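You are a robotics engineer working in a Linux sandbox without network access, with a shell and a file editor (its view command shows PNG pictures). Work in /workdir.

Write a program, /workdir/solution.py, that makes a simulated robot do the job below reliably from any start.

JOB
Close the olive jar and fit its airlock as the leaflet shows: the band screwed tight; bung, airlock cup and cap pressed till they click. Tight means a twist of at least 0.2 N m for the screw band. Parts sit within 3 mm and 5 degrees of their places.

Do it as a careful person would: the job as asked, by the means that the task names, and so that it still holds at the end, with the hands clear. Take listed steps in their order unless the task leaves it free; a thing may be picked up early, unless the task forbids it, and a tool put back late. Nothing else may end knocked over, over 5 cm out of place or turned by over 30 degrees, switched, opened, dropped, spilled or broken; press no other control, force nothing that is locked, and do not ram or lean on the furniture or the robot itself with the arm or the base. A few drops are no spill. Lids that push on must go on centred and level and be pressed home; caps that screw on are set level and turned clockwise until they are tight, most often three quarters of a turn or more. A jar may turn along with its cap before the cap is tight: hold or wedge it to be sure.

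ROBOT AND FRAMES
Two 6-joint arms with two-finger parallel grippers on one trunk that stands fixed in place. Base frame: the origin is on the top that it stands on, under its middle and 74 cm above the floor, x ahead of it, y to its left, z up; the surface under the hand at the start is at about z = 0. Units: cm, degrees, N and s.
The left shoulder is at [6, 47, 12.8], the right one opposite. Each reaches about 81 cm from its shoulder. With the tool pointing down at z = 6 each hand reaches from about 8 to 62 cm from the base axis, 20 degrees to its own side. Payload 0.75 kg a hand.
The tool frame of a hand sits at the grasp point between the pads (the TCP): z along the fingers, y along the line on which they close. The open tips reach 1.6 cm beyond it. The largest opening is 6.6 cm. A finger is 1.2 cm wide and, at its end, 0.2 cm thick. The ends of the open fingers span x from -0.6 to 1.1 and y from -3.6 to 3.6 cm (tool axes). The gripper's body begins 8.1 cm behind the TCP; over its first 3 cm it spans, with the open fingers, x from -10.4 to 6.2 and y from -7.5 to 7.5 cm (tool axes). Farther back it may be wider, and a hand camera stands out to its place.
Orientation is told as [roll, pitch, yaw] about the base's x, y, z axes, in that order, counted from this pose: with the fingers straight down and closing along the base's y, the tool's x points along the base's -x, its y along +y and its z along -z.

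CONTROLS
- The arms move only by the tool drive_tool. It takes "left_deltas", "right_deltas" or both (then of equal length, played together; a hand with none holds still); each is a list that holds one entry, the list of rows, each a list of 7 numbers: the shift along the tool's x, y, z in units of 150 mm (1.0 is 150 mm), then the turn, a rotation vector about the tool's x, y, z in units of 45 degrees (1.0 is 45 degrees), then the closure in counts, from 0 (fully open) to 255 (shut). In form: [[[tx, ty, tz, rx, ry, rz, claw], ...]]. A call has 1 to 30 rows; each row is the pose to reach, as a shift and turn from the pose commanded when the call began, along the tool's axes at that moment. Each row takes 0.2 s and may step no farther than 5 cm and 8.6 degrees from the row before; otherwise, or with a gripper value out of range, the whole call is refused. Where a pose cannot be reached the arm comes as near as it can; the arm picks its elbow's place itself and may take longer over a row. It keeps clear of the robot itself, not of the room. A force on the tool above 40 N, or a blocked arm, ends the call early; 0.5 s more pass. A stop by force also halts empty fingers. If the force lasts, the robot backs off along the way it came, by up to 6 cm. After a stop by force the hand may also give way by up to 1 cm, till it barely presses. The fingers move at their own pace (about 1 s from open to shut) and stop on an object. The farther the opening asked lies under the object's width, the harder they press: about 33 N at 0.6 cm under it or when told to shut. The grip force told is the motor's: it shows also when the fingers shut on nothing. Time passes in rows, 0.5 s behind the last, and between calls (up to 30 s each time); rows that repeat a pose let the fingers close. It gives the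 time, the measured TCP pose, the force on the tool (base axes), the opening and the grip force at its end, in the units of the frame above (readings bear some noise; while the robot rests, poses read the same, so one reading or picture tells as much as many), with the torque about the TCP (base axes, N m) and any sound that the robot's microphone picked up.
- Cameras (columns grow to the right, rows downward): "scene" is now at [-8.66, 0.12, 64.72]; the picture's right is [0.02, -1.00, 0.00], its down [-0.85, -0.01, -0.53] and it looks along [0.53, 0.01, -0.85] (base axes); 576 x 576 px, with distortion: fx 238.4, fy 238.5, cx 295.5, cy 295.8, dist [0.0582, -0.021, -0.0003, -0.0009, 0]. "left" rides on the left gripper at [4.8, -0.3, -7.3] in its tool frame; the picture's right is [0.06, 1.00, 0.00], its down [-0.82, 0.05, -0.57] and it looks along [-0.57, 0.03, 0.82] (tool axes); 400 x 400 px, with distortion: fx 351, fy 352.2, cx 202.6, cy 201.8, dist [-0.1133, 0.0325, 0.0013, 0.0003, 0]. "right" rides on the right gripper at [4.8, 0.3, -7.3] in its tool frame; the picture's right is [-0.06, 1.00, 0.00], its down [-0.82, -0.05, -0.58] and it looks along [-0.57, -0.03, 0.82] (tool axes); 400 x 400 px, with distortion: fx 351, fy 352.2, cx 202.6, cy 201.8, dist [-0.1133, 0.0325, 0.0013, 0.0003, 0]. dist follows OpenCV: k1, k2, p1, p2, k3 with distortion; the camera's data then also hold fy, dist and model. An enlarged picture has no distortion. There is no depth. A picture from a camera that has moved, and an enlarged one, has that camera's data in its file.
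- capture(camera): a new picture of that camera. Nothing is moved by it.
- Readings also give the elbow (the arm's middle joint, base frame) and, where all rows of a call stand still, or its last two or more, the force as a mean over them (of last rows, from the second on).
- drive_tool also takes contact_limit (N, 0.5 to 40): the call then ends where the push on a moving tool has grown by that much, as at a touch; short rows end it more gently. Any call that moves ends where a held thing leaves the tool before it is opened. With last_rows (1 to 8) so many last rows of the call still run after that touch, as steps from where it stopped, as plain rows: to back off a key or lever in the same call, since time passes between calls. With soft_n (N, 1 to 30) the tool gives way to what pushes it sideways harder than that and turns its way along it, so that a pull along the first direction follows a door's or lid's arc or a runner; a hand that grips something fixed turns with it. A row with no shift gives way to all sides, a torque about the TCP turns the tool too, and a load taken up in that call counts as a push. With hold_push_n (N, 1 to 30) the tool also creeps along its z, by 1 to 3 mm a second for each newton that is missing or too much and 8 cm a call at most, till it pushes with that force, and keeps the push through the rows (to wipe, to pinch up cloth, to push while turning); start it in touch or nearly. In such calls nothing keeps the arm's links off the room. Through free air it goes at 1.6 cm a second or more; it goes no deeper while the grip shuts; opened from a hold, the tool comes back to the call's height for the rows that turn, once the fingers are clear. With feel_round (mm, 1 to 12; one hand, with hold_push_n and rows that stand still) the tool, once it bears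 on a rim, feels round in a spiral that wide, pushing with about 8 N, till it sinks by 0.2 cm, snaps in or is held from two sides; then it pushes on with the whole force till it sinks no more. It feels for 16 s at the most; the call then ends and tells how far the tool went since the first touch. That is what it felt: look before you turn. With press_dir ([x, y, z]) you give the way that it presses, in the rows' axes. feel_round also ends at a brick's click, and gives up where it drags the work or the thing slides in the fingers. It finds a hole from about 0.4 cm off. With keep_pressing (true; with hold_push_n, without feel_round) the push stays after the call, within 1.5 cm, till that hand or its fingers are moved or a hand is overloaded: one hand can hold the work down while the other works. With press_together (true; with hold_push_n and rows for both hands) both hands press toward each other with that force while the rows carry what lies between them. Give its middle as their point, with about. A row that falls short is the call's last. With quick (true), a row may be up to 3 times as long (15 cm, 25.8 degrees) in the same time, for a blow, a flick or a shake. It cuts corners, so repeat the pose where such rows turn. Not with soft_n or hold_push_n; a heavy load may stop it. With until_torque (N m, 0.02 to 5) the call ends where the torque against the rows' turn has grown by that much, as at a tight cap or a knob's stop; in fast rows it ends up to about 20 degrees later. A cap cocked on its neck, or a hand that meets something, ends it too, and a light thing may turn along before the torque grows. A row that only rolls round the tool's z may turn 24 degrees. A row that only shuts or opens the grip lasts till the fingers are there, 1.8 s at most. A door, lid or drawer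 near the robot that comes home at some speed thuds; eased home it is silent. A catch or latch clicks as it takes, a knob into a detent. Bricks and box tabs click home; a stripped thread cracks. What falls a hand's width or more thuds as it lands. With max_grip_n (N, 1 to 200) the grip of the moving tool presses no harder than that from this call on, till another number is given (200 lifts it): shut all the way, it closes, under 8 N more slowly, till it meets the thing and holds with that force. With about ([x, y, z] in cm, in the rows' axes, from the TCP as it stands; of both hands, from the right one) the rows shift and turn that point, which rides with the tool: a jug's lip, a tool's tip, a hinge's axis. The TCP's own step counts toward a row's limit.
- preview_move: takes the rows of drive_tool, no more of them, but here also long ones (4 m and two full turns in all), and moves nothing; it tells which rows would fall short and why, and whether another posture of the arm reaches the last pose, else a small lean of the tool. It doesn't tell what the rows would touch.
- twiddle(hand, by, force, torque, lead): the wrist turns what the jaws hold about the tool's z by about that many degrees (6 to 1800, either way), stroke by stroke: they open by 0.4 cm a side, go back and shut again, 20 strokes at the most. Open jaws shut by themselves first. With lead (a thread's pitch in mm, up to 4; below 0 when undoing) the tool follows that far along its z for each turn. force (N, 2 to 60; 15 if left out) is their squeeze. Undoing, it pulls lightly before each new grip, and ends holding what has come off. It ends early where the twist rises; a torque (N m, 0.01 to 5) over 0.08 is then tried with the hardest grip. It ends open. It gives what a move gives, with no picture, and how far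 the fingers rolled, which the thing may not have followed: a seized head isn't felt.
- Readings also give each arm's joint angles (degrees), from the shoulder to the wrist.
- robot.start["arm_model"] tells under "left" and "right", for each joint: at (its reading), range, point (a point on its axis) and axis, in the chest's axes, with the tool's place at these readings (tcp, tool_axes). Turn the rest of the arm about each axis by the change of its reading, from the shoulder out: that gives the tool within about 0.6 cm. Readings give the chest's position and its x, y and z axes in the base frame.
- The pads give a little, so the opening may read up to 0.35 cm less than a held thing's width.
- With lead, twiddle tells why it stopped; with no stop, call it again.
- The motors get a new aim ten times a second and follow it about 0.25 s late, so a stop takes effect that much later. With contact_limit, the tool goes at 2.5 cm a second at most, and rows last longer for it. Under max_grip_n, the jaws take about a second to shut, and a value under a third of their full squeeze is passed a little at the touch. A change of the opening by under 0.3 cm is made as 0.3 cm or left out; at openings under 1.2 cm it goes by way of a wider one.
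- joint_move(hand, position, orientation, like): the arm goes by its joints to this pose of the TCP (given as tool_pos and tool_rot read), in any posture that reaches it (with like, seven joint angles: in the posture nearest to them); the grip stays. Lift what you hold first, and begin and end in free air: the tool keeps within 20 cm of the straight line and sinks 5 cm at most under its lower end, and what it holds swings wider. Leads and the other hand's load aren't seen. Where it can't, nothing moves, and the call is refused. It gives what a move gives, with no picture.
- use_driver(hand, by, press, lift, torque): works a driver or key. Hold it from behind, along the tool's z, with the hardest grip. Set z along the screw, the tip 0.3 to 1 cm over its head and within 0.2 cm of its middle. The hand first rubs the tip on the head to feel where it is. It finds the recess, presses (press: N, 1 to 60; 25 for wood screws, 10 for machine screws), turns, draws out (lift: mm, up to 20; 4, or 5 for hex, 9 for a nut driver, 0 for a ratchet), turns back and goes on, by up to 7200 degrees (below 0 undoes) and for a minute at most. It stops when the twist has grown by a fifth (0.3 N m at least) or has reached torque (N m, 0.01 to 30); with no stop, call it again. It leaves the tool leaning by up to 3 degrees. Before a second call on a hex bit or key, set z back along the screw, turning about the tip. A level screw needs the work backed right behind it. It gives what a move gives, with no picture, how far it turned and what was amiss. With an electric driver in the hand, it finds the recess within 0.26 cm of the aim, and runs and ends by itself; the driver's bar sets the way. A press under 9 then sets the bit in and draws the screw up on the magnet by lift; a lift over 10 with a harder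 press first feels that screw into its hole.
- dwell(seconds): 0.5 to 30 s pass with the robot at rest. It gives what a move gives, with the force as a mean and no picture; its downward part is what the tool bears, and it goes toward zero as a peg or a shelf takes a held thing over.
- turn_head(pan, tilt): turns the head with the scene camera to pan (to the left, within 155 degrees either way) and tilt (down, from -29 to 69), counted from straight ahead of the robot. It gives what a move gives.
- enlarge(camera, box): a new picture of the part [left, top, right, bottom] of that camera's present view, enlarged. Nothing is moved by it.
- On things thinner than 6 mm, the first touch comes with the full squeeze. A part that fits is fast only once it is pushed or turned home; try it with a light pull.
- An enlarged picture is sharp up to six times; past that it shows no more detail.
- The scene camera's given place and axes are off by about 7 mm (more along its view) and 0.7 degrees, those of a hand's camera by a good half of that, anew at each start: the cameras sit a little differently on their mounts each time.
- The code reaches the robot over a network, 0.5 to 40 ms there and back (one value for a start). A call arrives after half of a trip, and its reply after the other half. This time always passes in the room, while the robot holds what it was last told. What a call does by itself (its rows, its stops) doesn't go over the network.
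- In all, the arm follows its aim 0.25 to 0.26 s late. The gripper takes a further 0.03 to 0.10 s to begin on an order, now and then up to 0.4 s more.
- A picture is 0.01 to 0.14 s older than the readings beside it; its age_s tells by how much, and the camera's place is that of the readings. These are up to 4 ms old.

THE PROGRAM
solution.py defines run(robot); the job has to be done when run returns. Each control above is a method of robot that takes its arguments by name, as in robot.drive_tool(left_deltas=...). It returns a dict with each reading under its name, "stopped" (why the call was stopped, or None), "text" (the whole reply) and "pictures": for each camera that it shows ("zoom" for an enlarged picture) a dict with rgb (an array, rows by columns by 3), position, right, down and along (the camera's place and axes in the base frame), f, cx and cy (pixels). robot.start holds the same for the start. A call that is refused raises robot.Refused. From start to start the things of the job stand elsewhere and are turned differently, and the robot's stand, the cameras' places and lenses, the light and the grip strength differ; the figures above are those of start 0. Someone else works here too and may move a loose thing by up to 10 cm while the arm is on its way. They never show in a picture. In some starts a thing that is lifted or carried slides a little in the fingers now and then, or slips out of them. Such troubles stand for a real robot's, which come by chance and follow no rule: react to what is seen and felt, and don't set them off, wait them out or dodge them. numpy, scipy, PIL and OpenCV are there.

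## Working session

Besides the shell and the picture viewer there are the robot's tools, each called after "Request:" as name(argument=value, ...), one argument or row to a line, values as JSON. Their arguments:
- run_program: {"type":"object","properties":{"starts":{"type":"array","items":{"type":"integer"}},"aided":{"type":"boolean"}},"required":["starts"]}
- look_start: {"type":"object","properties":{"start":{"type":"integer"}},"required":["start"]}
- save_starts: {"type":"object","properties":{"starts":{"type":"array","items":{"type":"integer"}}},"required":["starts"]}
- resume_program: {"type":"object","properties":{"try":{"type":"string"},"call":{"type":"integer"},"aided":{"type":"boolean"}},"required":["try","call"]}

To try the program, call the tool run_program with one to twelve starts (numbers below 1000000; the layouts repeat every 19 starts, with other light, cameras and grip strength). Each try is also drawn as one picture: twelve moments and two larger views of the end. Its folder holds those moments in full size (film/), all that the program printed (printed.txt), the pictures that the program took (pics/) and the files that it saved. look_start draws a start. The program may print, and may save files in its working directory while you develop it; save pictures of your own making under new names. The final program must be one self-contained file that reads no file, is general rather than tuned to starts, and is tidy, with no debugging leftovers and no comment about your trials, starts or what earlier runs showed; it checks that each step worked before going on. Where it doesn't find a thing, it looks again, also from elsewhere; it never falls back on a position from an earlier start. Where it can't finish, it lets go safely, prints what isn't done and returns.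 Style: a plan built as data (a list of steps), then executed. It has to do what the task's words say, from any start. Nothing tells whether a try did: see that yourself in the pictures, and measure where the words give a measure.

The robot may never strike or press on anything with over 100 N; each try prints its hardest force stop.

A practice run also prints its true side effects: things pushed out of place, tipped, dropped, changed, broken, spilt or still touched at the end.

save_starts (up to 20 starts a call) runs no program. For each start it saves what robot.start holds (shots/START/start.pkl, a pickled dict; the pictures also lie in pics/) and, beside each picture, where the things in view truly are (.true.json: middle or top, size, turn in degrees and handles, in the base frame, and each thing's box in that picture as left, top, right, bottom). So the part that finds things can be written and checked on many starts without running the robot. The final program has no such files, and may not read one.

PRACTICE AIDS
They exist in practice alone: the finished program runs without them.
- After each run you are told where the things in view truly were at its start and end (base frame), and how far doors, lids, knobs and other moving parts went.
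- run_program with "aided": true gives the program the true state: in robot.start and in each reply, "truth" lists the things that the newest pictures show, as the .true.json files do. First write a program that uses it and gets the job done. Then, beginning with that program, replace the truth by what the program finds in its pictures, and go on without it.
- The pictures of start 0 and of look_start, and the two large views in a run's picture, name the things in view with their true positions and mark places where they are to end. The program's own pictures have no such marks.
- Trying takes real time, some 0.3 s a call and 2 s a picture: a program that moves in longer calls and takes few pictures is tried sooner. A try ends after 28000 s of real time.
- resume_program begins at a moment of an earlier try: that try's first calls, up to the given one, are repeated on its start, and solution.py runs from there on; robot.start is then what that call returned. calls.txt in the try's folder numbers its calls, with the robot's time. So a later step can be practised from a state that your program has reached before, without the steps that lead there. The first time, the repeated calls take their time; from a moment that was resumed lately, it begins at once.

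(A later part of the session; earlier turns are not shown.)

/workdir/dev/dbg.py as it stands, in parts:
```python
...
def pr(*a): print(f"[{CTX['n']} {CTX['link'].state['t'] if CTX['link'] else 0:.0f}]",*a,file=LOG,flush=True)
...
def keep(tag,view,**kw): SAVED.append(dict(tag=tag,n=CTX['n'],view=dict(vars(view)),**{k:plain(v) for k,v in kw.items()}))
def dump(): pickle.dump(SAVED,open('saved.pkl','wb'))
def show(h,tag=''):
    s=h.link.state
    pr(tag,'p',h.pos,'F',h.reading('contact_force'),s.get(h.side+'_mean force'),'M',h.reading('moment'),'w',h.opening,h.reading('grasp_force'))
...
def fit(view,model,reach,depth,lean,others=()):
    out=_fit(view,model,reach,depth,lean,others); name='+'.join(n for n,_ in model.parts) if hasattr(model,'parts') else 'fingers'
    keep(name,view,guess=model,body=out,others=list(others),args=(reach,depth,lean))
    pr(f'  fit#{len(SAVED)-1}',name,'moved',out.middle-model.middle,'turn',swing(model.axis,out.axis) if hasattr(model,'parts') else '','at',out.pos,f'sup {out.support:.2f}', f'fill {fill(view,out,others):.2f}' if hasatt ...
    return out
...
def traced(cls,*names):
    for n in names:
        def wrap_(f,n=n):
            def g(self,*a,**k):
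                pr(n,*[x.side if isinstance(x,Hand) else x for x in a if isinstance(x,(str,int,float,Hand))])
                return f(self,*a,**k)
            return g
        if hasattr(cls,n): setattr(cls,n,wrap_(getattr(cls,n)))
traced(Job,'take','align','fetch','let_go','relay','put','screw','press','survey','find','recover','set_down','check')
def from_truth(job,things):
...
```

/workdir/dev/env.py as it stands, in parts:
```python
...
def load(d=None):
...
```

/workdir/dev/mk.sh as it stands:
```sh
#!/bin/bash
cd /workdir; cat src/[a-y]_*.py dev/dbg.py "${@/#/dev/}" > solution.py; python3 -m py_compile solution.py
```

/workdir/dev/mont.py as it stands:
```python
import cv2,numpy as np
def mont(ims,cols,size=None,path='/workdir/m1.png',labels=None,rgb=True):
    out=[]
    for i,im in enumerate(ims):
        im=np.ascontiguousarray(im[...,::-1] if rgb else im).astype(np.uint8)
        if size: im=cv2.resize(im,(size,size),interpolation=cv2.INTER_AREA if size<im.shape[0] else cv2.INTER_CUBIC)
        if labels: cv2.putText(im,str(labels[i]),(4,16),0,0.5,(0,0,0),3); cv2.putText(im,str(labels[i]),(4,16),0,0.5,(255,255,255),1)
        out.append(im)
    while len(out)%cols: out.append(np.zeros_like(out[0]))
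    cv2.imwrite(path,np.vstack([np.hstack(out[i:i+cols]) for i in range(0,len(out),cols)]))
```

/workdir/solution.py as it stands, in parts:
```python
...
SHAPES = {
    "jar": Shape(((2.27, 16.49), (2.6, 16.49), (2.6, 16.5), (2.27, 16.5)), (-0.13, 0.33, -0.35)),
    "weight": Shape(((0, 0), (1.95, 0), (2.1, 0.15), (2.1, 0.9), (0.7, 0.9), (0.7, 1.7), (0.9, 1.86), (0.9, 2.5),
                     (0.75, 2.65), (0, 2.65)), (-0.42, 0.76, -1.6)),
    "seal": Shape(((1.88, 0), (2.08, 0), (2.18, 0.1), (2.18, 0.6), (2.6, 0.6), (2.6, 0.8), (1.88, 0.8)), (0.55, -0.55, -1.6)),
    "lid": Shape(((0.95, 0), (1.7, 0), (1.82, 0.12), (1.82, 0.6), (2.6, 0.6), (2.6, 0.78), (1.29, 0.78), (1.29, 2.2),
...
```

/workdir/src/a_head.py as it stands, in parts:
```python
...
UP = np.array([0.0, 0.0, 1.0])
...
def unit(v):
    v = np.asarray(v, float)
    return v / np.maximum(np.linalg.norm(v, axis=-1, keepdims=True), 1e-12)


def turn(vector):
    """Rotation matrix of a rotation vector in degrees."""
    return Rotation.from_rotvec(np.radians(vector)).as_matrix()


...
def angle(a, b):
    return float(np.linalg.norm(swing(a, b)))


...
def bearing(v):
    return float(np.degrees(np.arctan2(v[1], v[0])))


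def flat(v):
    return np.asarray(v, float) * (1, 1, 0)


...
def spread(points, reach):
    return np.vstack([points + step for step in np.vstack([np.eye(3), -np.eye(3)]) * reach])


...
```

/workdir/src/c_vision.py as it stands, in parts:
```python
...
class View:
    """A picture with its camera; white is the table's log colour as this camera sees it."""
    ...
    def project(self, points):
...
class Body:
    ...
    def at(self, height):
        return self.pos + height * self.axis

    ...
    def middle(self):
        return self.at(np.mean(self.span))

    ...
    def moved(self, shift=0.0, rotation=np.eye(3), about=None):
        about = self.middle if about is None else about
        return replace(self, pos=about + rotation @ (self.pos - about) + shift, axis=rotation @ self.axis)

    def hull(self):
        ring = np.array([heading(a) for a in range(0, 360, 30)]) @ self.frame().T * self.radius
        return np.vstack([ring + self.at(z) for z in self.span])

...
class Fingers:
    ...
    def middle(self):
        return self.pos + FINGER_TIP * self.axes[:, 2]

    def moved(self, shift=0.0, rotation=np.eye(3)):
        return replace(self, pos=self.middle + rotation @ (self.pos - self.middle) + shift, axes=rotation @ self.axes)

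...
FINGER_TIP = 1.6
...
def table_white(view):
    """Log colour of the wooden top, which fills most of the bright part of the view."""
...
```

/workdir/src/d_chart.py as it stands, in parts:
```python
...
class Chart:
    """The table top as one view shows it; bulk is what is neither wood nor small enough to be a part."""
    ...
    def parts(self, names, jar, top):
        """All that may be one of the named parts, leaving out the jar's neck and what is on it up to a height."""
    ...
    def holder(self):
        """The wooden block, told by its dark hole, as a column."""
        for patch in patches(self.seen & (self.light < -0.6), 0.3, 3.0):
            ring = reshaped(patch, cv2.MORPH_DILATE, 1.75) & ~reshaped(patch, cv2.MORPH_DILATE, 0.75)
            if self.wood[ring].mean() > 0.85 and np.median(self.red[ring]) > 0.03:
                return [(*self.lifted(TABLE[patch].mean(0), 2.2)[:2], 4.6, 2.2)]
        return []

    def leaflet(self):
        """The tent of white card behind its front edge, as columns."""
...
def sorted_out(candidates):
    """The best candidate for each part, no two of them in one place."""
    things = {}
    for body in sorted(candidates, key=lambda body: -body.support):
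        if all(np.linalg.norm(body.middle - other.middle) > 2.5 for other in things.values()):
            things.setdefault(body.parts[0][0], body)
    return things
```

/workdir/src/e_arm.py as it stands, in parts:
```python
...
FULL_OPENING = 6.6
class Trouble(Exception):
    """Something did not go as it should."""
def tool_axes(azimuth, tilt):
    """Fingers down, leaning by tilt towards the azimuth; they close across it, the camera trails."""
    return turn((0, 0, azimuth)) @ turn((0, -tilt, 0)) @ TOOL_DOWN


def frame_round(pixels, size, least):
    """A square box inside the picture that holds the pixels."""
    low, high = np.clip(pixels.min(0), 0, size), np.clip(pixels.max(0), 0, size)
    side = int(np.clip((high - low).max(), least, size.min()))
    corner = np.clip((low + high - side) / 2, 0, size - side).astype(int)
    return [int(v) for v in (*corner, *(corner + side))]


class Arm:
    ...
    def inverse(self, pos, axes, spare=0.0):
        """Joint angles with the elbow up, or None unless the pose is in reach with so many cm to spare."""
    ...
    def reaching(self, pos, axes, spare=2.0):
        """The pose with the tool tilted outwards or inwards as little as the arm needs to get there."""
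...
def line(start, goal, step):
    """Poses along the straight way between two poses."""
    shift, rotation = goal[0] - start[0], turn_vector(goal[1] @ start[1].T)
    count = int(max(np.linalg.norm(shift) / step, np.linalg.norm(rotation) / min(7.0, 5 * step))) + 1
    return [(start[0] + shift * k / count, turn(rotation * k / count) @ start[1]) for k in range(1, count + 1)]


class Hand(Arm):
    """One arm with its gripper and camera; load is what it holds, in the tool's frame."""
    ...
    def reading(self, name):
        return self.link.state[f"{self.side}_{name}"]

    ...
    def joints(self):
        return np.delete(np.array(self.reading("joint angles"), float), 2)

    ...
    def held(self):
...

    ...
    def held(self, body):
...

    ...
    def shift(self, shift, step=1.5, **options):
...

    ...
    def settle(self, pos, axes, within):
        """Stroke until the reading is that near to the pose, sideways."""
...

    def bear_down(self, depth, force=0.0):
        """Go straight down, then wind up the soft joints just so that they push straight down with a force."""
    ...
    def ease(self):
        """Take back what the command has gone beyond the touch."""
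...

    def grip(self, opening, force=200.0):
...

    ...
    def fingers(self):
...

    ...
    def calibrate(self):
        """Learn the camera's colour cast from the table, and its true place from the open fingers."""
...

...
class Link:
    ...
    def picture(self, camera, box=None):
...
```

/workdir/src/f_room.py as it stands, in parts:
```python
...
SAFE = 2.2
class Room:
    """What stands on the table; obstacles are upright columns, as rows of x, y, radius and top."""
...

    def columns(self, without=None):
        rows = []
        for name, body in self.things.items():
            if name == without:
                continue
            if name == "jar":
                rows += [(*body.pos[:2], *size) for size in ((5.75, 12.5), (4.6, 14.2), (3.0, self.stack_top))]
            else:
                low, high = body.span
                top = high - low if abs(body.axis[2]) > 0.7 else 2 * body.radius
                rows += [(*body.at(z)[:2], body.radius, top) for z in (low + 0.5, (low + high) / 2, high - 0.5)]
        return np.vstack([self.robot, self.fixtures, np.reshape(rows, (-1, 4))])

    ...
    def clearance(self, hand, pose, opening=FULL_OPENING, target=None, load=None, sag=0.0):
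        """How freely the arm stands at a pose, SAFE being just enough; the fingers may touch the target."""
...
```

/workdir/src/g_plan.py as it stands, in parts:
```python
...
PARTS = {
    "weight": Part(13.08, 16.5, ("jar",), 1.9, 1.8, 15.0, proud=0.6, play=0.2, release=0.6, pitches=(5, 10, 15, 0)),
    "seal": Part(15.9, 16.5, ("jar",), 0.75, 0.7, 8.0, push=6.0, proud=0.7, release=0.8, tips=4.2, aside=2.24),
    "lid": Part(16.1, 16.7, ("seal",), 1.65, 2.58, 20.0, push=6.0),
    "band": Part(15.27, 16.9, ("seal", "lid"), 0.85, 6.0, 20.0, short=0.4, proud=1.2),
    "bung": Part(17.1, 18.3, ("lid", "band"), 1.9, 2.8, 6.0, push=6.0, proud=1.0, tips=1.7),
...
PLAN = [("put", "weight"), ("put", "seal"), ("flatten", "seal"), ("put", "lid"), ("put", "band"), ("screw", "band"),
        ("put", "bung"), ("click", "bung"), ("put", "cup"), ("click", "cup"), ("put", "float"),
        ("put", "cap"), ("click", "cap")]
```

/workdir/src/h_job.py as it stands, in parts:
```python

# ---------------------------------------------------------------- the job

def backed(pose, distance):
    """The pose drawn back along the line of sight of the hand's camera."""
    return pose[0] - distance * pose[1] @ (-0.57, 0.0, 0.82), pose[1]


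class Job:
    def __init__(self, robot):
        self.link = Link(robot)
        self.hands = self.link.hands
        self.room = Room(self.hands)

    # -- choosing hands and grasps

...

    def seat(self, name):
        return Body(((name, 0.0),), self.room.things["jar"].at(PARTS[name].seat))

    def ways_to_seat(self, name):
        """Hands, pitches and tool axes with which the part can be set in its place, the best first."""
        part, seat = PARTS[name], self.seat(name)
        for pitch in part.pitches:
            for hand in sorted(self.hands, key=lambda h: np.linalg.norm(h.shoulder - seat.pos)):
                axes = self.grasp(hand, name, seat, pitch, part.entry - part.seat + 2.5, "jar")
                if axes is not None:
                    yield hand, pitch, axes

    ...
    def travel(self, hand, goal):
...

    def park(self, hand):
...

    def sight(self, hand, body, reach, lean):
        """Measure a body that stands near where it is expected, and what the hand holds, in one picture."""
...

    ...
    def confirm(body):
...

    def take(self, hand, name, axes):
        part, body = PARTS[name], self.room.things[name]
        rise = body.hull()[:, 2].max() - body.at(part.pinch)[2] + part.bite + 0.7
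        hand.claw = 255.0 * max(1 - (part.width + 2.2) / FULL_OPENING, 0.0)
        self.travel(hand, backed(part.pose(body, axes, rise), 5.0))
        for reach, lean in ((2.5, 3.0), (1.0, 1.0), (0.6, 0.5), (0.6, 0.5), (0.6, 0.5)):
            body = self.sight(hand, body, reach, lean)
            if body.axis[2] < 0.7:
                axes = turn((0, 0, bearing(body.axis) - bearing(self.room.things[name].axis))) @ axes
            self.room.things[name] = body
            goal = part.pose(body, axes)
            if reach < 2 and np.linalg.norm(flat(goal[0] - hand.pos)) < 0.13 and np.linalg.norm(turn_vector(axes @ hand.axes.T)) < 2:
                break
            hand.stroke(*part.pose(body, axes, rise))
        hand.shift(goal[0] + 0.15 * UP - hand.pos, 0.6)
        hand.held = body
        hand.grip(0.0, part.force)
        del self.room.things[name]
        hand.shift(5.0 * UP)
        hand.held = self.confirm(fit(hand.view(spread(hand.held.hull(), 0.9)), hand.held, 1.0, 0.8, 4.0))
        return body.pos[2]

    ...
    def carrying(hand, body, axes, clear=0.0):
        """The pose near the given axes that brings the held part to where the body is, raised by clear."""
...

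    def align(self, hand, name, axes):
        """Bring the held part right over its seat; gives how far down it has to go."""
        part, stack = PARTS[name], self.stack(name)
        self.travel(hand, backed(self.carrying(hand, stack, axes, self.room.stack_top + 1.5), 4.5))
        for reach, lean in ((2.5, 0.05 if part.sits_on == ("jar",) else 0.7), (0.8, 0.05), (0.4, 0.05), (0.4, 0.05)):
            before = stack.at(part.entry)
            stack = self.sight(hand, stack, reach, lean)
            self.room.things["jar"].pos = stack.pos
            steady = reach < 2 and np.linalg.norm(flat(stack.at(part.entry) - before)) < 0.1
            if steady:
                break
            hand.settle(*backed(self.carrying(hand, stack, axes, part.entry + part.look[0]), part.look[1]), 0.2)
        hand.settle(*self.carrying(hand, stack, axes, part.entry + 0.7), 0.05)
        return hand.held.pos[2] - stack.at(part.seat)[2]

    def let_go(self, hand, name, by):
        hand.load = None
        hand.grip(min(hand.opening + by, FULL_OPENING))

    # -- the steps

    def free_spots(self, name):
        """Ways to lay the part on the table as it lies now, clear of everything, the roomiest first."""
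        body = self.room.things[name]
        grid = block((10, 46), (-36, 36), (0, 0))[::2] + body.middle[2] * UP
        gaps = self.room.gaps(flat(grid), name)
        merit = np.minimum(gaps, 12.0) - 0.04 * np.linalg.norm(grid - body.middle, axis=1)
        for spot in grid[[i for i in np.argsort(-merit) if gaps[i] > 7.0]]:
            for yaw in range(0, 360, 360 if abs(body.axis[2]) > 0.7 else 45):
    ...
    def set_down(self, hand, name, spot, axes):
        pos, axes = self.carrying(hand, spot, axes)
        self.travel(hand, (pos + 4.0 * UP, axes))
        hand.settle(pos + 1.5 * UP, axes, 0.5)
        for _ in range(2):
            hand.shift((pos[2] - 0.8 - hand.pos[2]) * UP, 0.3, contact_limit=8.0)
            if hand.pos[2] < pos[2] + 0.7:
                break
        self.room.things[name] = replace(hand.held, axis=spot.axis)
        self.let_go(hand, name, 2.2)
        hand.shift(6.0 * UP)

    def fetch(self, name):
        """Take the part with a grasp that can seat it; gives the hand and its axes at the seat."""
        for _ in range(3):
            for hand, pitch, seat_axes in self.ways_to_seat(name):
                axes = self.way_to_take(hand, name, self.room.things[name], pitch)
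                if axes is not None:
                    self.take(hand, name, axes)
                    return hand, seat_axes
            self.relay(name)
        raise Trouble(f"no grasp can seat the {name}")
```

```bash
cd /workdir; python3 - <<'EOF'
p='src/h_job.py'; s=open(p).read()
a=s.index('    def align(self'); b=s.index('    # -- the steps')
s=s[:a]+'''    def align(self, hand, name, axes, bias):
        """Bring the held part right over its seat, less a bias; gives how far it is above the seat."""
        part, stack = PARTS[name], self.stack(name)
        for reach, lean in ((3.0, 0.05 if part.sits_on == ("jar",) else 0.7), (0.8, 0.05), (0.4, 0.05), (0.4, 0.05)):
            before = stack.at(part.entry)
            stack = self.sight(hand, stack, reach, lean)
            self.room.things["jar"].pos = stack.pos
            if reach < 2 and np.linalg.norm(flat(stack.at(part.entry) - before)) < 0.1:
                break
            hand.settle(*backed(self.carrying(hand, stack, axes, part.entry + part.look[0]), part.look[1]), 0.2)
        hand.settle(*self.carrying(hand, stack.moved(-bias), axes, part.entry + 0.7), 0.05)
        return hand.held.pos[2] - stack.at(part.seat)[2]

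    def hover(self, hand, body, pose_over, within):
        """Look and move until the hand waits at its pose over the body; gives the body as last seen."""
        for reach, lean in ((2.5, 3.0), (0.8, 1.0), (0.6, 1.0), (0.6, 1.0)):
            body = self.confirm(fit(hand.view(spread(body.hull(), 0.8 * reach + 0.2)), body, reach, 0.8 * reach, lean))
            pos, axes = pose_over(body)
            if reach < 2 and np.linalg.norm(flat(pos - hand.pos)) < within:
                break
            hand.settle(pos, axes, within / 2)
        return body

    def gauge(self, hand, name, body):
        """How far a part is from its seat, measured in one picture with what it sits on; gives the part too."""
        stack = self.stack(name)
        view = hand.view(np.vstack([spread(body.hull(), 0.8), spread(stack.hull(), 0.5)]))
        body = self.confirm(fit(view, body, 0.8, 0.8, 5.0))
        seen = fit(view, stack, 0.5, 0.3, 0.05, [body])
        return body.pos - (seen if seen.support > 0.5 else stack).at(PARTS[name].seat), body

    def let_go(self, hand, by):
        hand.load = None
        hand.grip(min(hand.opening + by, FULL_OPENING))

'''+s[b:]
s=s.replace("self.let_go(hand, name, 2.2)","self.let_go(hand, 2.2)").replace("    # -- the steps\n","    # -- getting hold of a part\n")
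s=s.replace("((2.5, 3.0), (1.0, 1.0), (0.6, 0.5), (0.6, 0.5), (0.6, 0.5))","((3.0, 4.0), (1.0, 1.0), (0.6, 0.5), (0.6, 0.5), (0.6, 0.5))")
s=s.replace('''        self.room = Room(self.hands)
''','''        self.room = Room(self.hands)
        self.placed, self.clicks_before = [], 0
''')
s=s.replace('''        for _ in range(3):
            for hand, pitch, seat_axes in self.ways_to_seat(name):
''','''        self.find(name)
        for _ in range(3):
            for hand, pitch, seat_axes in self.ways_to_seat(name):
''')
s=s.replace('''    def seat(self, name):''','''    def nearest(self, point):
        return sorted(self.hands, key=lambda hand: np.linalg.norm(hand.shoulder - point))

    def seat(self, name):''').replace("for hand in sorted(self.hands, key=lambda h: np.linalg.norm(h.shoulder - seat.pos)):","for hand in self.nearest(seat.pos):")
s+='''
    # -- looking round

    def survey(self):
        """Chart the table from the head: the jar, the things in the way and the parts that lie loose."""
        for hand in self.hands:
            self.park(hand)
        whole = View(self.link.picture("scene"))
        white = whole.white = table_white(whole)
        boxes = [frame_round(whole.project([(24.0, y, 0.0)]), whole.size, 200) for y in (0.0, 28.0, -28.0)]
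        charts = [Chart(whole)] + [Chart(View(self.link.picture("scene", box), white)) for box in boxes]
        jars = [jar for chart in charts for jar in chart.jars() if self.room.on_table(jar.pos, 6.0)]
        if not jars:
            raise Trouble("the jar is not to be seen")
        jar = max(jars, key=lambda body: body.support)
        holders = [column for chart in charts[1:] for column in chart.holder() if self.room.on_table(column, 2.0)]
        self.room.fixtures = np.reshape(charts[0].leaflet() + holders, (-1, 4))
        loose = [body for chart in charts[1:] for body in chart.parts(PARTS, jar, self.room.stack_top)]
        self.room.things = {"jar": jar, **sorted_out(loose)}

    def find(self, name):
        """Unless the head has seen the part, look for it from the hands: behind the jar first, then all over."""
        jar = self.room.things["jar"]
        for place in [jar.pos * 1.4] + [np.array([x, y, 0.0]) for x in (12.0, 42.0) for y in (12.0, -12.0, 40.0, -40.0)]:
            if name in self.room.things:
                return
            hand = self.nearest(place)[0]
            way = flat(place - hand.shoulder)
            out = np.clip(np.linalg.norm(way) - 2.0, 22.0, 42.0)
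            tilt = np.degrees(np.arctan2(np.linalg.norm(way) - out + 5.0, 35.0)) - 23.0
            self.travel(hand, (flat(hand.shoulder) + out * unit(way) + 30.0 * UP, tool_axes(bearing(way), tilt)))
            seen = Chart(hand.view()).parts([n for n in PARTS if n not in self.placed], jar, self.room.stack_top)
            self.room.things = {**sorted_out(seen), **self.room.things}
        if name not in self.room.things:
            raise Trouble(f"the {name} is nowhere to be seen")

    # -- the steps of the plan

    def put(self, name):
        """Set a part in its place and let go of it."""
        part, bias = PARTS[name], np.zeros(3)
        hand, axes = self.fetch(name)
        self.clicks_before = self.link.clicks
        self.travel(hand, backed(self.carrying(hand, self.stack(name), axes, self.room.stack_top + 1.5), 4.5))
        for _ in range(4):
            hand.bear_down(self.align(hand, name, axes, bias) - part.short, part.push)
            hand.ease()
            miss, hand.held = self.gauge(hand, name, hand.held)
            if miss[2] < part.proud and np.linalg.norm(flat(miss)) < part.play:
                break
            bias += 0.7 * flat(miss) * (miss[2] < part.proud)
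            hand.shift((part.entry + 1.5 - part.seat - miss[2]) * UP, 0.8)
        else:
            raise Trouble(f"the {name} does not go into its place")
        self.let_go(hand, part.release)
        self.placed.append(name)
        self.room.stack_top = max(self.room.stack_top, part.seat + SHAPES[name].height)
        hand.shift(max(self.room.stack_top + 1.0 + FINGER_TIP - hand.pos[2], 2.5) * UP, 0.8)
        hand.settle(*backed(hand.pose, part.look[1]), 0.5)
        self.gauge(hand, name, self.seat(name))

    def press(self, name, forces, done):
        """Press on the top of a part with the finger tips, harder each time, until it is done."""
        part, body, height = PARTS[name], self.seat(name), SHAPES[name].height
        hand = min(self.hands, key=lambda h: np.linalg.norm(h.pos - body.pos))
        if hand.axes[2, 2] > -0.85 or np.linalg.norm(hand.pos - body.pos) > 12.0:
            hand = self.nearest(body.pos)[0]
            axes = hand.reaching(body.at(height + 7.0), tool_axes(bearing(body.pos - hand.shoulder), 15.0))[1]
            self.travel(hand, backed((body.at(height + 3.0), axes), 4.0))
        axes = hand.axes
        hand.grip(part.tips)
        for force in forces:
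            body = self.hover(hand, body, lambda b: (b.at(height) + 1.5 * UP - FINGER_TIP * axes[:, 2], axes), 0.15)
            hand.bear_down(hand.fingers().middle[2] - body.at(height)[2] + 0.2, force)
            hand.ease()
            hand.settle(body.at(height + 2.5) - FINGER_TIP * axes[:, 2], axes, 0.5)
            if done(*self.gauge(hand, name, self.seat(name))):
                return
        raise Trouble(f"the {name} does not go home")

    def flatten(self, name):
        self.press(name, (12.0, 16.0, 20.0), lambda miss, body: miss[2] < 0.35 and body.slant < 3.0)

    def click(self, name):
        if self.link.clicks == self.clicks_before:
            self.press(name, (8.0, 12.0, 16.0, 20.0, 24.0, 28.0), lambda *_: self.link.clicks > self.clicks_before)

    def way_to_screw(self, name):
        """The hand and the tool axes at the start of a stroke, tilted as little as may be."""
        part, seat = PARTS[name], self.seat(name)
        for tilt in range(0, 45, 4):
            for hand in self.nearest(seat.pos):
                stroke = [tool_axes(bearing(seat.pos - hand.shoulder) + a, tilt) for a in np.linspace(1, -1, 5) * STROKE / 2]
                poses = [part.pose(seat, axes, clear) for axes in stroke for clear in (0.0, 4.5)]
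                if all(hand.inverse(*pose, spare=1.0) is not None and self.room.clearance(hand, pose, target="jar") > SAFE
                       for pose in poses):
                    return hand, stroke[0]
        raise Trouble(f"no hand can turn the {name}")

    def screw(self, name):
        """Turn the band clockwise, stroke by stroke, pressing the jar on the table so that it stays put."""
        part, body = PARTS[name], self.seat(name).moved(0.6 * UP)
        hand, first = self.way_to_screw(name)
        whole = turn(-STROKE * UP)
        last = whole @ first
        hand.claw = 0.0
        self.travel(hand, backed(part.pose(body, last, 2.2), 3.0))
        body = self.sight(hand, body, 2.5, 3.0)
        hand.settle(*part.pose(body, last, 2.2), 0.1)
        body = ending = self.hover(hand, body, lambda b: part.pose(b, last, 2.2), 0.15)
        pivot = None
        for _ in range(8):
            hand.play(line(hand.pose, part.pose(body, first, 3.0), 3.0))
            hand.settle(*part.pose(body, first, 2.2), 0.3)
            body = self.hover(hand, body, lambda b: part.pose(b, first, 2.2), 0.12)
            if pivot is None:       # the band seems to wander as the wrist turns: the readings have it off the axis
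                pivot = np.linalg.lstsq(np.eye(3) - whole, flat(ending.pos - body.pos), rcond=1e-3)[0]
            hand.bear_down(hand.pos[2] - part.pose(body, first)[0][2])
            hand.grip(0.0)
            hand.bear_down(0.0, SCREW_PUSH)
            (pos, axes), centre = hand.pose, hand.pos + body.pos + pivot - part.pose(body, first)[0]
            centre = body.pos + pivot
            turns = [turn(-a * UP) for a in np.linspace(0, STROKE, 31)[1:]]
            stopped = hand.play([(centre + r @ (pos - centre), r @ axes) for r in turns], until_torque=SCREW_TORQUE)["stopped"]
            hand.ease()
            hand.grip(FULL_OPENING)
            hand.shift(3.0 * UP, 0.8)
            if stopped:
                hand.settle(*hand.pose, 0.5)
                miss, body = self.gauge(hand, name, self.seat(name))
                if miss[2] < 0.3:
                    return
        raise Trouble(f"the {name} does not get tight")

    # -- running the plan

    def recover(self):
        """After a trouble: get clear, look round anew and put down whatever is still held."""
        for hand in self.hands:
            name = hand.load and hand.load.parts[0][0]
            if name and hand.opening < 0.35 * PARTS[name].width:
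                hand.load = None
            hand.ease()
            hand.shift(3.0 * UP)
        self.survey()
        for hand in self.hands:
            if hand.load:
                self.set_aside(hand)
            hand.grip(FULL_OPENING)

    def set_aside(self, hand):
        raise Trouble("not written")

    def execute(self, plan):
        """Work through the steps; gives those that are not done."""
        for hand in self.hands:
            self.park(hand)
            hand.calibrate()
        self.survey()
        step = 0
        for _ in range(TROUBLES):
            try:
                while step < len(plan):
                    action, name = plan[step]
                    getattr(self, action)(name)
                    step += 1
                break
            except Trouble as trouble:
                print(f"{' '.join(plan[step])}: {trouble}")
                self.recover()
                fallen = [name for name in self.placed if name in self.room.things]
                if fallen:
                    self.placed = self.placed[:self.placed.index(fallen[0])]
                    step = plan.index(("put", fallen[0]))
        for hand in self.hands:
            self.park(hand)
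        return plan[step:]


def run(robot):
    left = Job(robot).execute(PLAN)
    print("not done: " + ", ".join(" ".join(step) for step in left) if left else "done")
'''
s=s.replace('''            (pos, axes), centre = hand.pose, hand.pos + body.pos + pivot - part.pose(body, first)[0]
            centre = body.pos + pivot
''','''            (pos, axes), centre = hand.pose, body.pos + pivot
''')
s=s.replace('''# ---------------------------------------------------------------- the job
''','''# ---------------------------------------------------------------- the job

STROKE, SCREW_PUSH, SCREW_TORQUE = 120.0, 10.0, 0.35
TROUBLES = 6

''')
open(p,'w').write(s)
p='src/f_room.py'; s=open(p).read()
s=s.replace('''    def columns(self, without=None):''','''    def on_table(self, point, radius):
        """Whether a thing of that radius can stand there."""
        apart = np.linalg.norm(self.robot[:, :2] - point[:2], axis=1) - self.robot[:, 2]
        return bool(apart.min() > radius and -8.0 < point[0] < 62.0 and abs(point[1]) < 58.0)

    def columns(self, without=None):''')
open(p,'w').write(s)
p='dev/dbg.py'; s=open(p).read()
s=s.replace("traced(Job,'take','align','fetch','let_go','relay','put','screw','press','survey','find','recover','set_down','check')","""traced(Job,'take','align','relay','put','screw','press','survey','recover','set_down','set_aside')
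_gauge=Job.gauge
def gauge(self,h,n,b):
    m,b=_gauge(self,h,n,b); pr('GAUGE',n,m,f'slant {b.slant:.1f}'); return m,b
Job.gauge=gauge
_bear=Hand.bear_down
def bear(self,depth,force=0.0):
    p=self.pos; r=_bear(self,depth,force); pr(f'bear {depth:.2f} {force} went',self.pos-p,'F',self.reading('contact_force')); return r
Hand.bear_down=bear
_play=Hand.play
def play(self,poses,**o):
    r=_play(self,poses,**o)
    if 'until_torque' in o: show(self,f'STROKE q6 {self.joints[5]}')
    return r
Hand.play=play
_survey=Job.survey
def survey(self):
    _survey(self); pr('SURVEY',' '.join(f"{n}{b.middle[:2]}s{b.slant:.0f}:{b.support:.2f}" for n,b in self.room.things.items()),'fix',len(self.room.fixtures))
Job.survey=survey
_init=Trouble.__init__
def tinit(self,*a): Exception.__init__(self,*a); pr('TROUBLE',*a)
Trouble.__init__=tinit
_parts=Chart.parts; _jars=Chart.jars
def quiet(f):
    def g(self,*a):
        global fit
        loud=fit; fit=_fit
        if f is _parts: keep('chart',self.view)
        try: return f(self,*a)
        finally: fit=loud
    return g
Chart.parts=quiet(_parts); Chart.jars=quiet(_jars)
""")
open(p,'w').write(s)
open('dev/full.py','w').write('''_run=run
def run(robot):
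    try: _run(robot)
    except Exception: pr(traceback.format_exc()); print(traceback.format_exc()[-600:])
    finally: dump()
''')
EOF
cat > dev/feas.py <<'EOF'
from env import *
import multiprocessing as mp
exec(open('/workdir/dev/dbg.py').read().split('def from_truth')[1].split('def resumed')[0].join(['def from_truth','']))
class R:
    def __init__(s,st): s.start=st
def mk(s):
    st=pickle.load(open(f'/workdir/shots/{s}/start.pkl','rb')); job=Job(R(st))
    from_truth(job,json.load(open(f'/workdir/shots/{s}/pics/000_scene.true.json'))['things']); return job
def one(s):
    job=mk(s); 
    try: h,ax=job.way_to_screw('band'); o=f"{h.side} tilt {angle(-UP,ax[:,2]):.0f}"
    except Trouble as e: o=str(e)
    return f"{s} jar {job.room.things['jar'].pos[:2]} screw {o}"
if __name__=='__main__':
    with mp.Pool(2) as p:
        for r in p.imap(one,range(19)): print(r)
EOF
cd dev; OMP_NUM_THREADS=1 python3 feas.py
```

```text
0 jar [35.8 -1.9] screw right tilt 16
1 jar [28.   5.3] screw left tilt 0
2 jar [28.8 -4.4] screw right tilt 0
3 jar [30.   2.2] screw left tilt 0
4 jar [24.5 10.4] screw left tilt 0
5 jar [16.9  6.6] screw left tilt 0
6 jar [23.5  3.2] screw left tilt 0
7 jar [40.8  3.8] screw left tilt 20
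8 jar [27.6 -8. ] screw right tilt 0
9 jar [30.5 10.1] screw left tilt 0
10 jar [19.6 -4.5] screw right tilt 0
11 jar [27.9 -6.1] screw right tilt 0
12 jar [17.8 -7.1] screw right tilt 0
13 jar [41.7  5.1] screw left tilt 20
14 jar [21.8  5.1] screw left tilt 0
15 jar [30.4 -3. ] screw right tilt 0
16 jar [25.4  5.2] screw left tilt 0
17 jar [20.8 10. ] screw left tilt 0
18 jar [23.5  8.9] screw left tilt 0
```

```bash
cd /workdir; dev/mk.sh full.py
```

```text
(no output)
```

Request:
run_program(
  starts=[0,1,2,5,7,8],
  aided=true,
)

```text
start 0: the program ran to its end; ended at 165 s after 97 calls; force stops 0; side effects: oj lid is still touched; picture: runs/022_start0/film.png
truly, at the start (base frame, cm): olive jar middle [35.8, -1.9, 8.3], turned -153.0 degrees; stoneware weight middle [14.0, -5.2, 1.3], turned -83.0 degrees; rubber seal middle [15.7, 34.1, 0.4], turned 129.0 degrees; lid with a hole middle [29.0, 13.6, 1.1], turned -144.0 degrees; airlock float middle [21.8, 1.8, 1.7], turned -37.0 degrees; screw band middle [36.6, 23.0, 0.9], turned -67.0 degrees; rubber bung middle [25.8, -24.7, 1.3], turned -91.0 degrees; airlock cup middle [19.2, -13.6, 1.8], turned -100.0 degrees; airlock cap middle [26.1, -31.3, 0.6], turned 84.0 degrees; airlock holder middle [30.5, -16.0, 1.1], turned -90.0 degrees; leaflet middle [55.2, 33.4, 13.3], turned -97.0 degrees
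truly, at the end (base frame, cm): olive jar middle [35.8, -1.9, 8.3], turned -153.0 degrees; stoneware weight middle [35.8, -1.9, 14.4], turned -123.0 degrees; rubber seal middle [35.8, -2.0, 16.3], turned -79.0 degrees; lid with a hole middle [28.0, 42.4, 30.1], turned -88.0 degrees; airlock float middle [21.8, 1.8, 1.7], turned -37.0 degrees; screw band middle [36.6, 23.0, 0.9], turned -67.0 degrees; rubber bung middle [25.8, -24.7, 1.3], turned -91.0 degrees; airlock cup middle [19.2, -13.6, 1.8], turned -100.0 degrees; airlock cap middle [26.1, -31.3, 0.6], turned 84.0 degrees; leaflet middle [55.2, 33.4, 13.3], turned -97.0 degrees; airlock holder middle [30.5, -16.0, 1.1], turned -90.0 degrees
put lid: the seal is not where it was expected
k (most recent call last):
  File "solution.py", line 1492, in run
    try: _run(robot)
         ~~~~^^^^^^^
  File "solution.py", line 1394, in run
    left = Job(robot).execute(PLAN)
  File "solution.py", line 1383, in execute
    self.recover()
    ~~~~~~~~~~~~^^
  File "solution.py", line 1436, in g
    return f(self,*a,**k)
  File "solution.py", line 1361, in recover
    self.set_aside(hand)
    ~~~~~~~~~~~~~~^^^^^^
  File "solution.py", line 1436, in g
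    return f(self,*a,**k)
  File "solution.py", line 1365, in set_aside
    raise Trouble("not written")
<run_path>.Trouble: not written

start 1: the program ran to its end; ended at 256 s after 97 calls; force stops 0; side effects: none; picture: runs/022_start1/film.png
truly, at the start (base frame, cm): olive jar middle [28.0, 5.3, 8.3], turned -153.0 degrees; stoneware weight middle [41.1, 17.2, 1.3], turned -14.0 degrees; rubber seal middle [14.6, 14.8, 0.4], turned 10.0 degrees; lid with a hole middle [20.1, 35.6, 1.1], turned -76.0 degrees; airlock float middle [31.3, -20.0, 1.7], turned 24.0 degrees; screw band middle [35.9, 27.4, 0.9], turned -48.0 degrees; rubber bung middle [16.6, -4.5, 1.3], turned 22.0 degrees; airlock cup middle [42.1, -32.5, 1.8], turned -155.0 degrees; airlock cap middle [40.7, 1.5, 0.6], turned 9.0 degrees; airlock holder middle [35.5, -11.0, 1.1], turned -90.0 degrees; leaflet middle [56.6, 26.9, 13.3], turned -90.0 degrees
truly, at the end (base frame, cm): olive jar middle [28.0, 5.3, 8.3], turned -153.0 degrees; stoneware weight middle [32.5, 12.6, 1.5], turned 95.0 degrees; rubber seal middle [14.6, 14.8, 0.4], turned 10.0 degrees; lid with a hole middle [20.1, 35.6, 1.1], turned -76.0 degrees; airlock float middle [31.3, -20.0, 1.7], turned 24.0 degrees; screw band middle [35.9, 27.4, 0.9], turned -48.0 degrees; rubber bung middle [16.6, -4.5, 1.3], turned 22.0 degrees; airlock cup middle [42.1, -32.5, 1.8], turned -155.0 degrees; airlock cap middle [40.7, 1.5, 0.6], turned 9.0 degrees; leaflet middle [56.6, 26.9, 13.3], turned -90.0 degrees
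put weight: the left arm stopped in row 16 (left hand): the held thing left the tool; the commanded pose is now the measured one
put weight: no hand can bring the weight within reach
put weight: no hand can bring the weight within reach
put weight: no hand can bring the weight within reach
put weight: no hand can bring the weight within reach
put weight: no hand can bring the weight within reach
not done: put weight, put seal, flatten seal, put lid, put band, screw band, put bung, click bung, put cup, click cup, put float, put cap, click cap

start 2: the program ran to its end; ended at 84 s after 31 calls; force stops 0; side effects: oj weight is still touched; picture: runs/022_start2/film.png
truly, at the start (base frame, cm): olive jar middle [28.8, -4.4, 8.3], turned -92.0 degrees; stoneware weight middle [10.5, 6.9, 1.3], turned 84.0 degrees; rubber seal middle [19.1, 23.4, 0.4], turned -59.0 degrees; lid with a hole middle [43.6, 2.6, 1.1], turned 43.0 degrees; airlock float middle [29.1, -16.4, 1.7], turned -14.0 degrees; screw band middle [32.6, 16.7, 0.9], turned 0.0 degrees; rubber bung middle [46.8, -14.0, 1.3], turned 47.0 degrees; airlock cup middle [21.3, 5.3, 1.8], turned -85.0 degrees; airlock cap middle [17.5, -9.9, 0.6], turned 17.0 degrees; airlock holder middle [35.5, -21.0, 1.1], turned -90.0 degrees; leaflet middle [61.9, 25.5, 13.3], turned -89.0 degrees
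truly, at the end (base frame, cm): olive jar middle [28.8, -4.4, 8.3], turned -92.0 degrees; stoneware weight middle [27.4, -43.2, 29.5], turned -67.0 degrees; rubber seal middle [19.1, 23.4, 0.4], turned -59.0 degrees; lid with a hole middle [43.6, 2.6, 1.1], turned 43.0 degrees; airlock float middle [29.1, -16.4, 1.7], turned -14.0 degrees; screw band middle [32.6, 16.7, 0.9], turned 0.0 degrees; rubber bung middle [46.8, -14.0, 1.3], turned 47.0 degrees; airlock cup middle [21.3, 5.3, 1.8], turned -85.0 degrees; airlock cap middle [17.5, -9.9, 0.6], turned 17.0 degrees; airlock holder middle [35.5, -21.0, 1.1], turned -90.0 degrees
put weight: the jar is not where it was expected
k (most recent call last):
  File "solution.py", line 1492, in run
    try: _run(robot)
         ~~~~^^^^^^^
  File "solution.py", line 1394, in run
    left = Job(robot).execute(PLAN)
  File "solution.py", line 1383, in execute
    self.recover()
    ~~~~~~~~~~~~^^
  File "solution.py", line 1436, in g
    return f(self,*a,**k)
  File "solution.py", line 1361, in recover
    self.set_aside(hand)
    ~~~~~~~~~~~~~~^^^^^^
  File "solution.py", line 1436, in g
    return f(self,*a,**k)
  File "solution.py", line 1365, in set_aside
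    raise Trouble("not written")
<run_path>.Trouble: not written

start 5: the program ran to its end; ended at 57 s after 29 calls; force stops 0; side effects: oj weight is still touched; picture: runs/022_start5/film.png
truly, at the start (base frame, cm): olive jar middle [16.9, 6.6, 8.3], turned -31.0 degrees; stoneware weight middle [40.6, 13.2, 1.3], turned 30.0 degrees; rubber seal middle [20.3, 27.2, 0.4], turned 82.0 degrees; lid with a hole middle [43.3, -3.9, 1.1], turned -56.0 degrees; airlock float middle [22.7, -12.2, 1.7], turned -126.0 degrees; screw band middle [39.2, 32.7, 0.9], turned 96.0 degrees; rubber bung middle [25.5, -5.7, 1.3], turned 70.0 degrees; airlock cup middle [3.8, -15.4, 1.8], turned 140.0 degrees; airlock cap middle [43.4, -22.5, 0.6], turned 39.0 degrees; airlock holder middle [30.5, -16.0, 1.1], turned -90.0 degrees; leaflet middle [61.4, 16.5, 13.3], turned -82.0 degrees
truly, at the end (base frame, cm): olive jar middle [16.9, 6.6, 8.3], turned -31.0 degrees; stoneware weight middle [27.9, 42.7, 30.3], turned 61.0 degrees; rubber seal middle [20.3, 27.2, 0.4], turned 82.0 degrees; lid with a hole middle [43.3, -3.9, 1.1], turned -56.0 degrees; airlock float middle [22.7, -12.2, 1.7], turned -126.0 degrees; screw band middle [39.2, 32.7, 0.9], turned 96.0 degrees; rubber bung middle [25.5, -5.7, 1.3], turned 70.0 degrees; airlock cup middle [3.8, -15.4, 1.8], turned 140.0 degrees; airlock cap middle [43.4, -22.5, 0.6], turned 39.0 degrees; airlock holder middle [30.5, -16.0, 1.1], turned -90.0 degrees
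put weight: the jar is not where it was expected
k (most recent call last):
  File "solution.py", line 1492, in run
    try: _run(robot)
         ~~~~^^^^^^^
  File "solution.py", line 1394, in run
    left = Job(robot).execute(PLAN)
  File "solution.py", line 1383, in execute
    self.recover()
    ~~~~~~~~~~~~^^
  File "solution.py", line 1436, in g
    return f(self,*a,**k)
  File "solution.py", line 1361, in recover
    self.set_aside(hand)
    ~~~~~~~~~~~~~~^^^^^^
  File "solution.py", line 1436, in g
    return f(self,*a,**k)
  File "solution.py", line 1365, in set_aside
    raise Trouble("not written")
<run_path>.Trouble: not written

start 7: the program ran to its end; ended at 55 s after 27 calls; force stops 0; side effects: oj weight is still touched; picture: runs/022_start7/film.png
truly, at the start (base frame, cm): olive jar middle [40.8, 3.8, 8.3], turned -9.0 degrees; stoneware weight middle [11.8, 16.8, 1.3], turned -127.0 degrees; rubber seal middle [29.3, 24.9, 0.4], turned 34.0 degrees; lid with a hole middle [33.9, 16.0, 1.1], turned 100.0 degrees; airlock float middle [39.1, -27.2, 1.7], turned 174.0 degrees; screw band middle [43.1, 31.6, 0.9], turned -55.0 degrees; rubber bung middle [25.8, -26.7, 1.3], turned 147.0 degrees; airlock cup middle [13.2, -20.2, 1.8], turned 118.0 degrees; airlock cap middle [14.7, -2.7, 0.6], turned -83.0 degrees; airlock holder middle [35.5, -11.0, 1.1], turned -90.0 degrees; leaflet middle [62.9, 25.3, 13.3], turned -98.0 degrees
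truly, at the end (base frame, cm): olive jar middle [40.8, 3.8, 8.3], turned -9.0 degrees; stoneware weight middle [27.7, 42.7, 29.9], turned -61.0 degrees; rubber seal middle [29.3, 24.9, 0.4], turned 34.0 degrees; lid with a hole middle [33.9, 16.0, 1.1], turned 100.0 degrees; airlock float middle [39.1, -27.2, 1.7], turned 174.0 degrees; screw band middle [43.1, 31.6, 0.9], turned -55.0 degrees; rubber bung middle [25.8, -26.7, 1.3], turned 147.0 degrees; airlock cup middle [13.2, -20.2, 1.8], turned 118.0 degrees; airlock cap middle [14.7, -2.7, 0.6], turned -83.0 degrees; leaflet middle [62.9, 25.3, 13.3], turned -98.0 degrees
put weight: the jar is not where it was expected
k (most recent call last):
  File "solution.py", line 1492, in run
    try: _run(robot)
         ~~~~^^^^^^^
  File "solution.py", line 1394, in run
    left = Job(robot).execute(PLAN)
  File "solution.py", line 1383, in execute
    self.recover()
    ~~~~~~~~~~~~^^
  File "solution.py", line 1436, in g
    return f(self,*a,**k)
  File "solution.py", line 1361, in recover
    self.set_aside(hand)
    ~~~~~~~~~~~~~~^^^^^^
  File "solution.py", line 1436, in g
    return f(self,*a,**k)
  File "solution.py", line 1365, in set_aside
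    raise Trouble("not written")
<run_path>.Trouble: not written

start 8: the program ran to its end; ended at 353 s after 184 calls; force stops 0; side effects: none; picture: runs/022_start8/film.png
truly, at the start (base frame, cm): olive jar middle [27.6, -8.0, 8.3], turned -98.0 degrees; stoneware weight middle [12.9, 2.6, 1.3], turned 97.0 degrees; rubber seal middle [38.6, 0.1, 0.4], turned -93.0 degrees; lid with a hole middle [14.3, 29.9, 1.1], turned -12.0 degrees; airlock float middle [26.2, -34.2, 1.7], turned 27.0 degrees; screw band middle [38.4, 15.5, 0.9], turned 5.0 degrees; rubber bung middle [37.5, -32.8, 1.3], turned 27.0 degrees; airlock cup middle [45.3, -8.3, 1.8], turned 167.0 degrees; airlock cap middle [18.8, -21.5, 0.6], turned -34.0 degrees; airlock holder middle [35.5, -21.0, 1.1], turned -90.0 degrees
truly, at the end (base frame, cm): olive jar middle [27.6, -8.0, 8.3], turned -98.0 degrees; stoneware weight middle [27.5, -8.1, 14.4], turned 22.0 degrees; rubber seal middle [27.3, -6.8, 16.9], turned -76.0 degrees; lid with a hole middle [27.3, -6.7, 17.8], turned 137.0 degrees; airlock float middle [26.2, -34.2, 1.7], turned 27.0 degrees; screw band middle [37.3, 5.2, 0.9], turned -46.0 degrees; rubber bung middle [37.5, -32.8, 1.3], turned 27.0 degrees; airlock cup middle [45.3, -8.3, 1.8], turned 167.0 degrees; airlock cap middle [18.8, -21.5, 0.6], turned -34.0 degrees; airlock holder middle [35.5, -21.0, 1.1], turned -90.0 degrees
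put band: the left arm stopped in row 8 (left hand): the held thing left the tool; the commanded pose is now the measured one
put band: the left arm stopped in row 7 (left hand): the held thing left the tool; the commanded pose is now the measured one
put band: no hand can bring the band within reach
put band: no hand can bring the band within reach
put band: no hand can bring the band within reach
put band: no hand can bring the band within reach
not done: put band, screw band, put bung, click bung, put cup, click cup, put float, put cap, click cap
```

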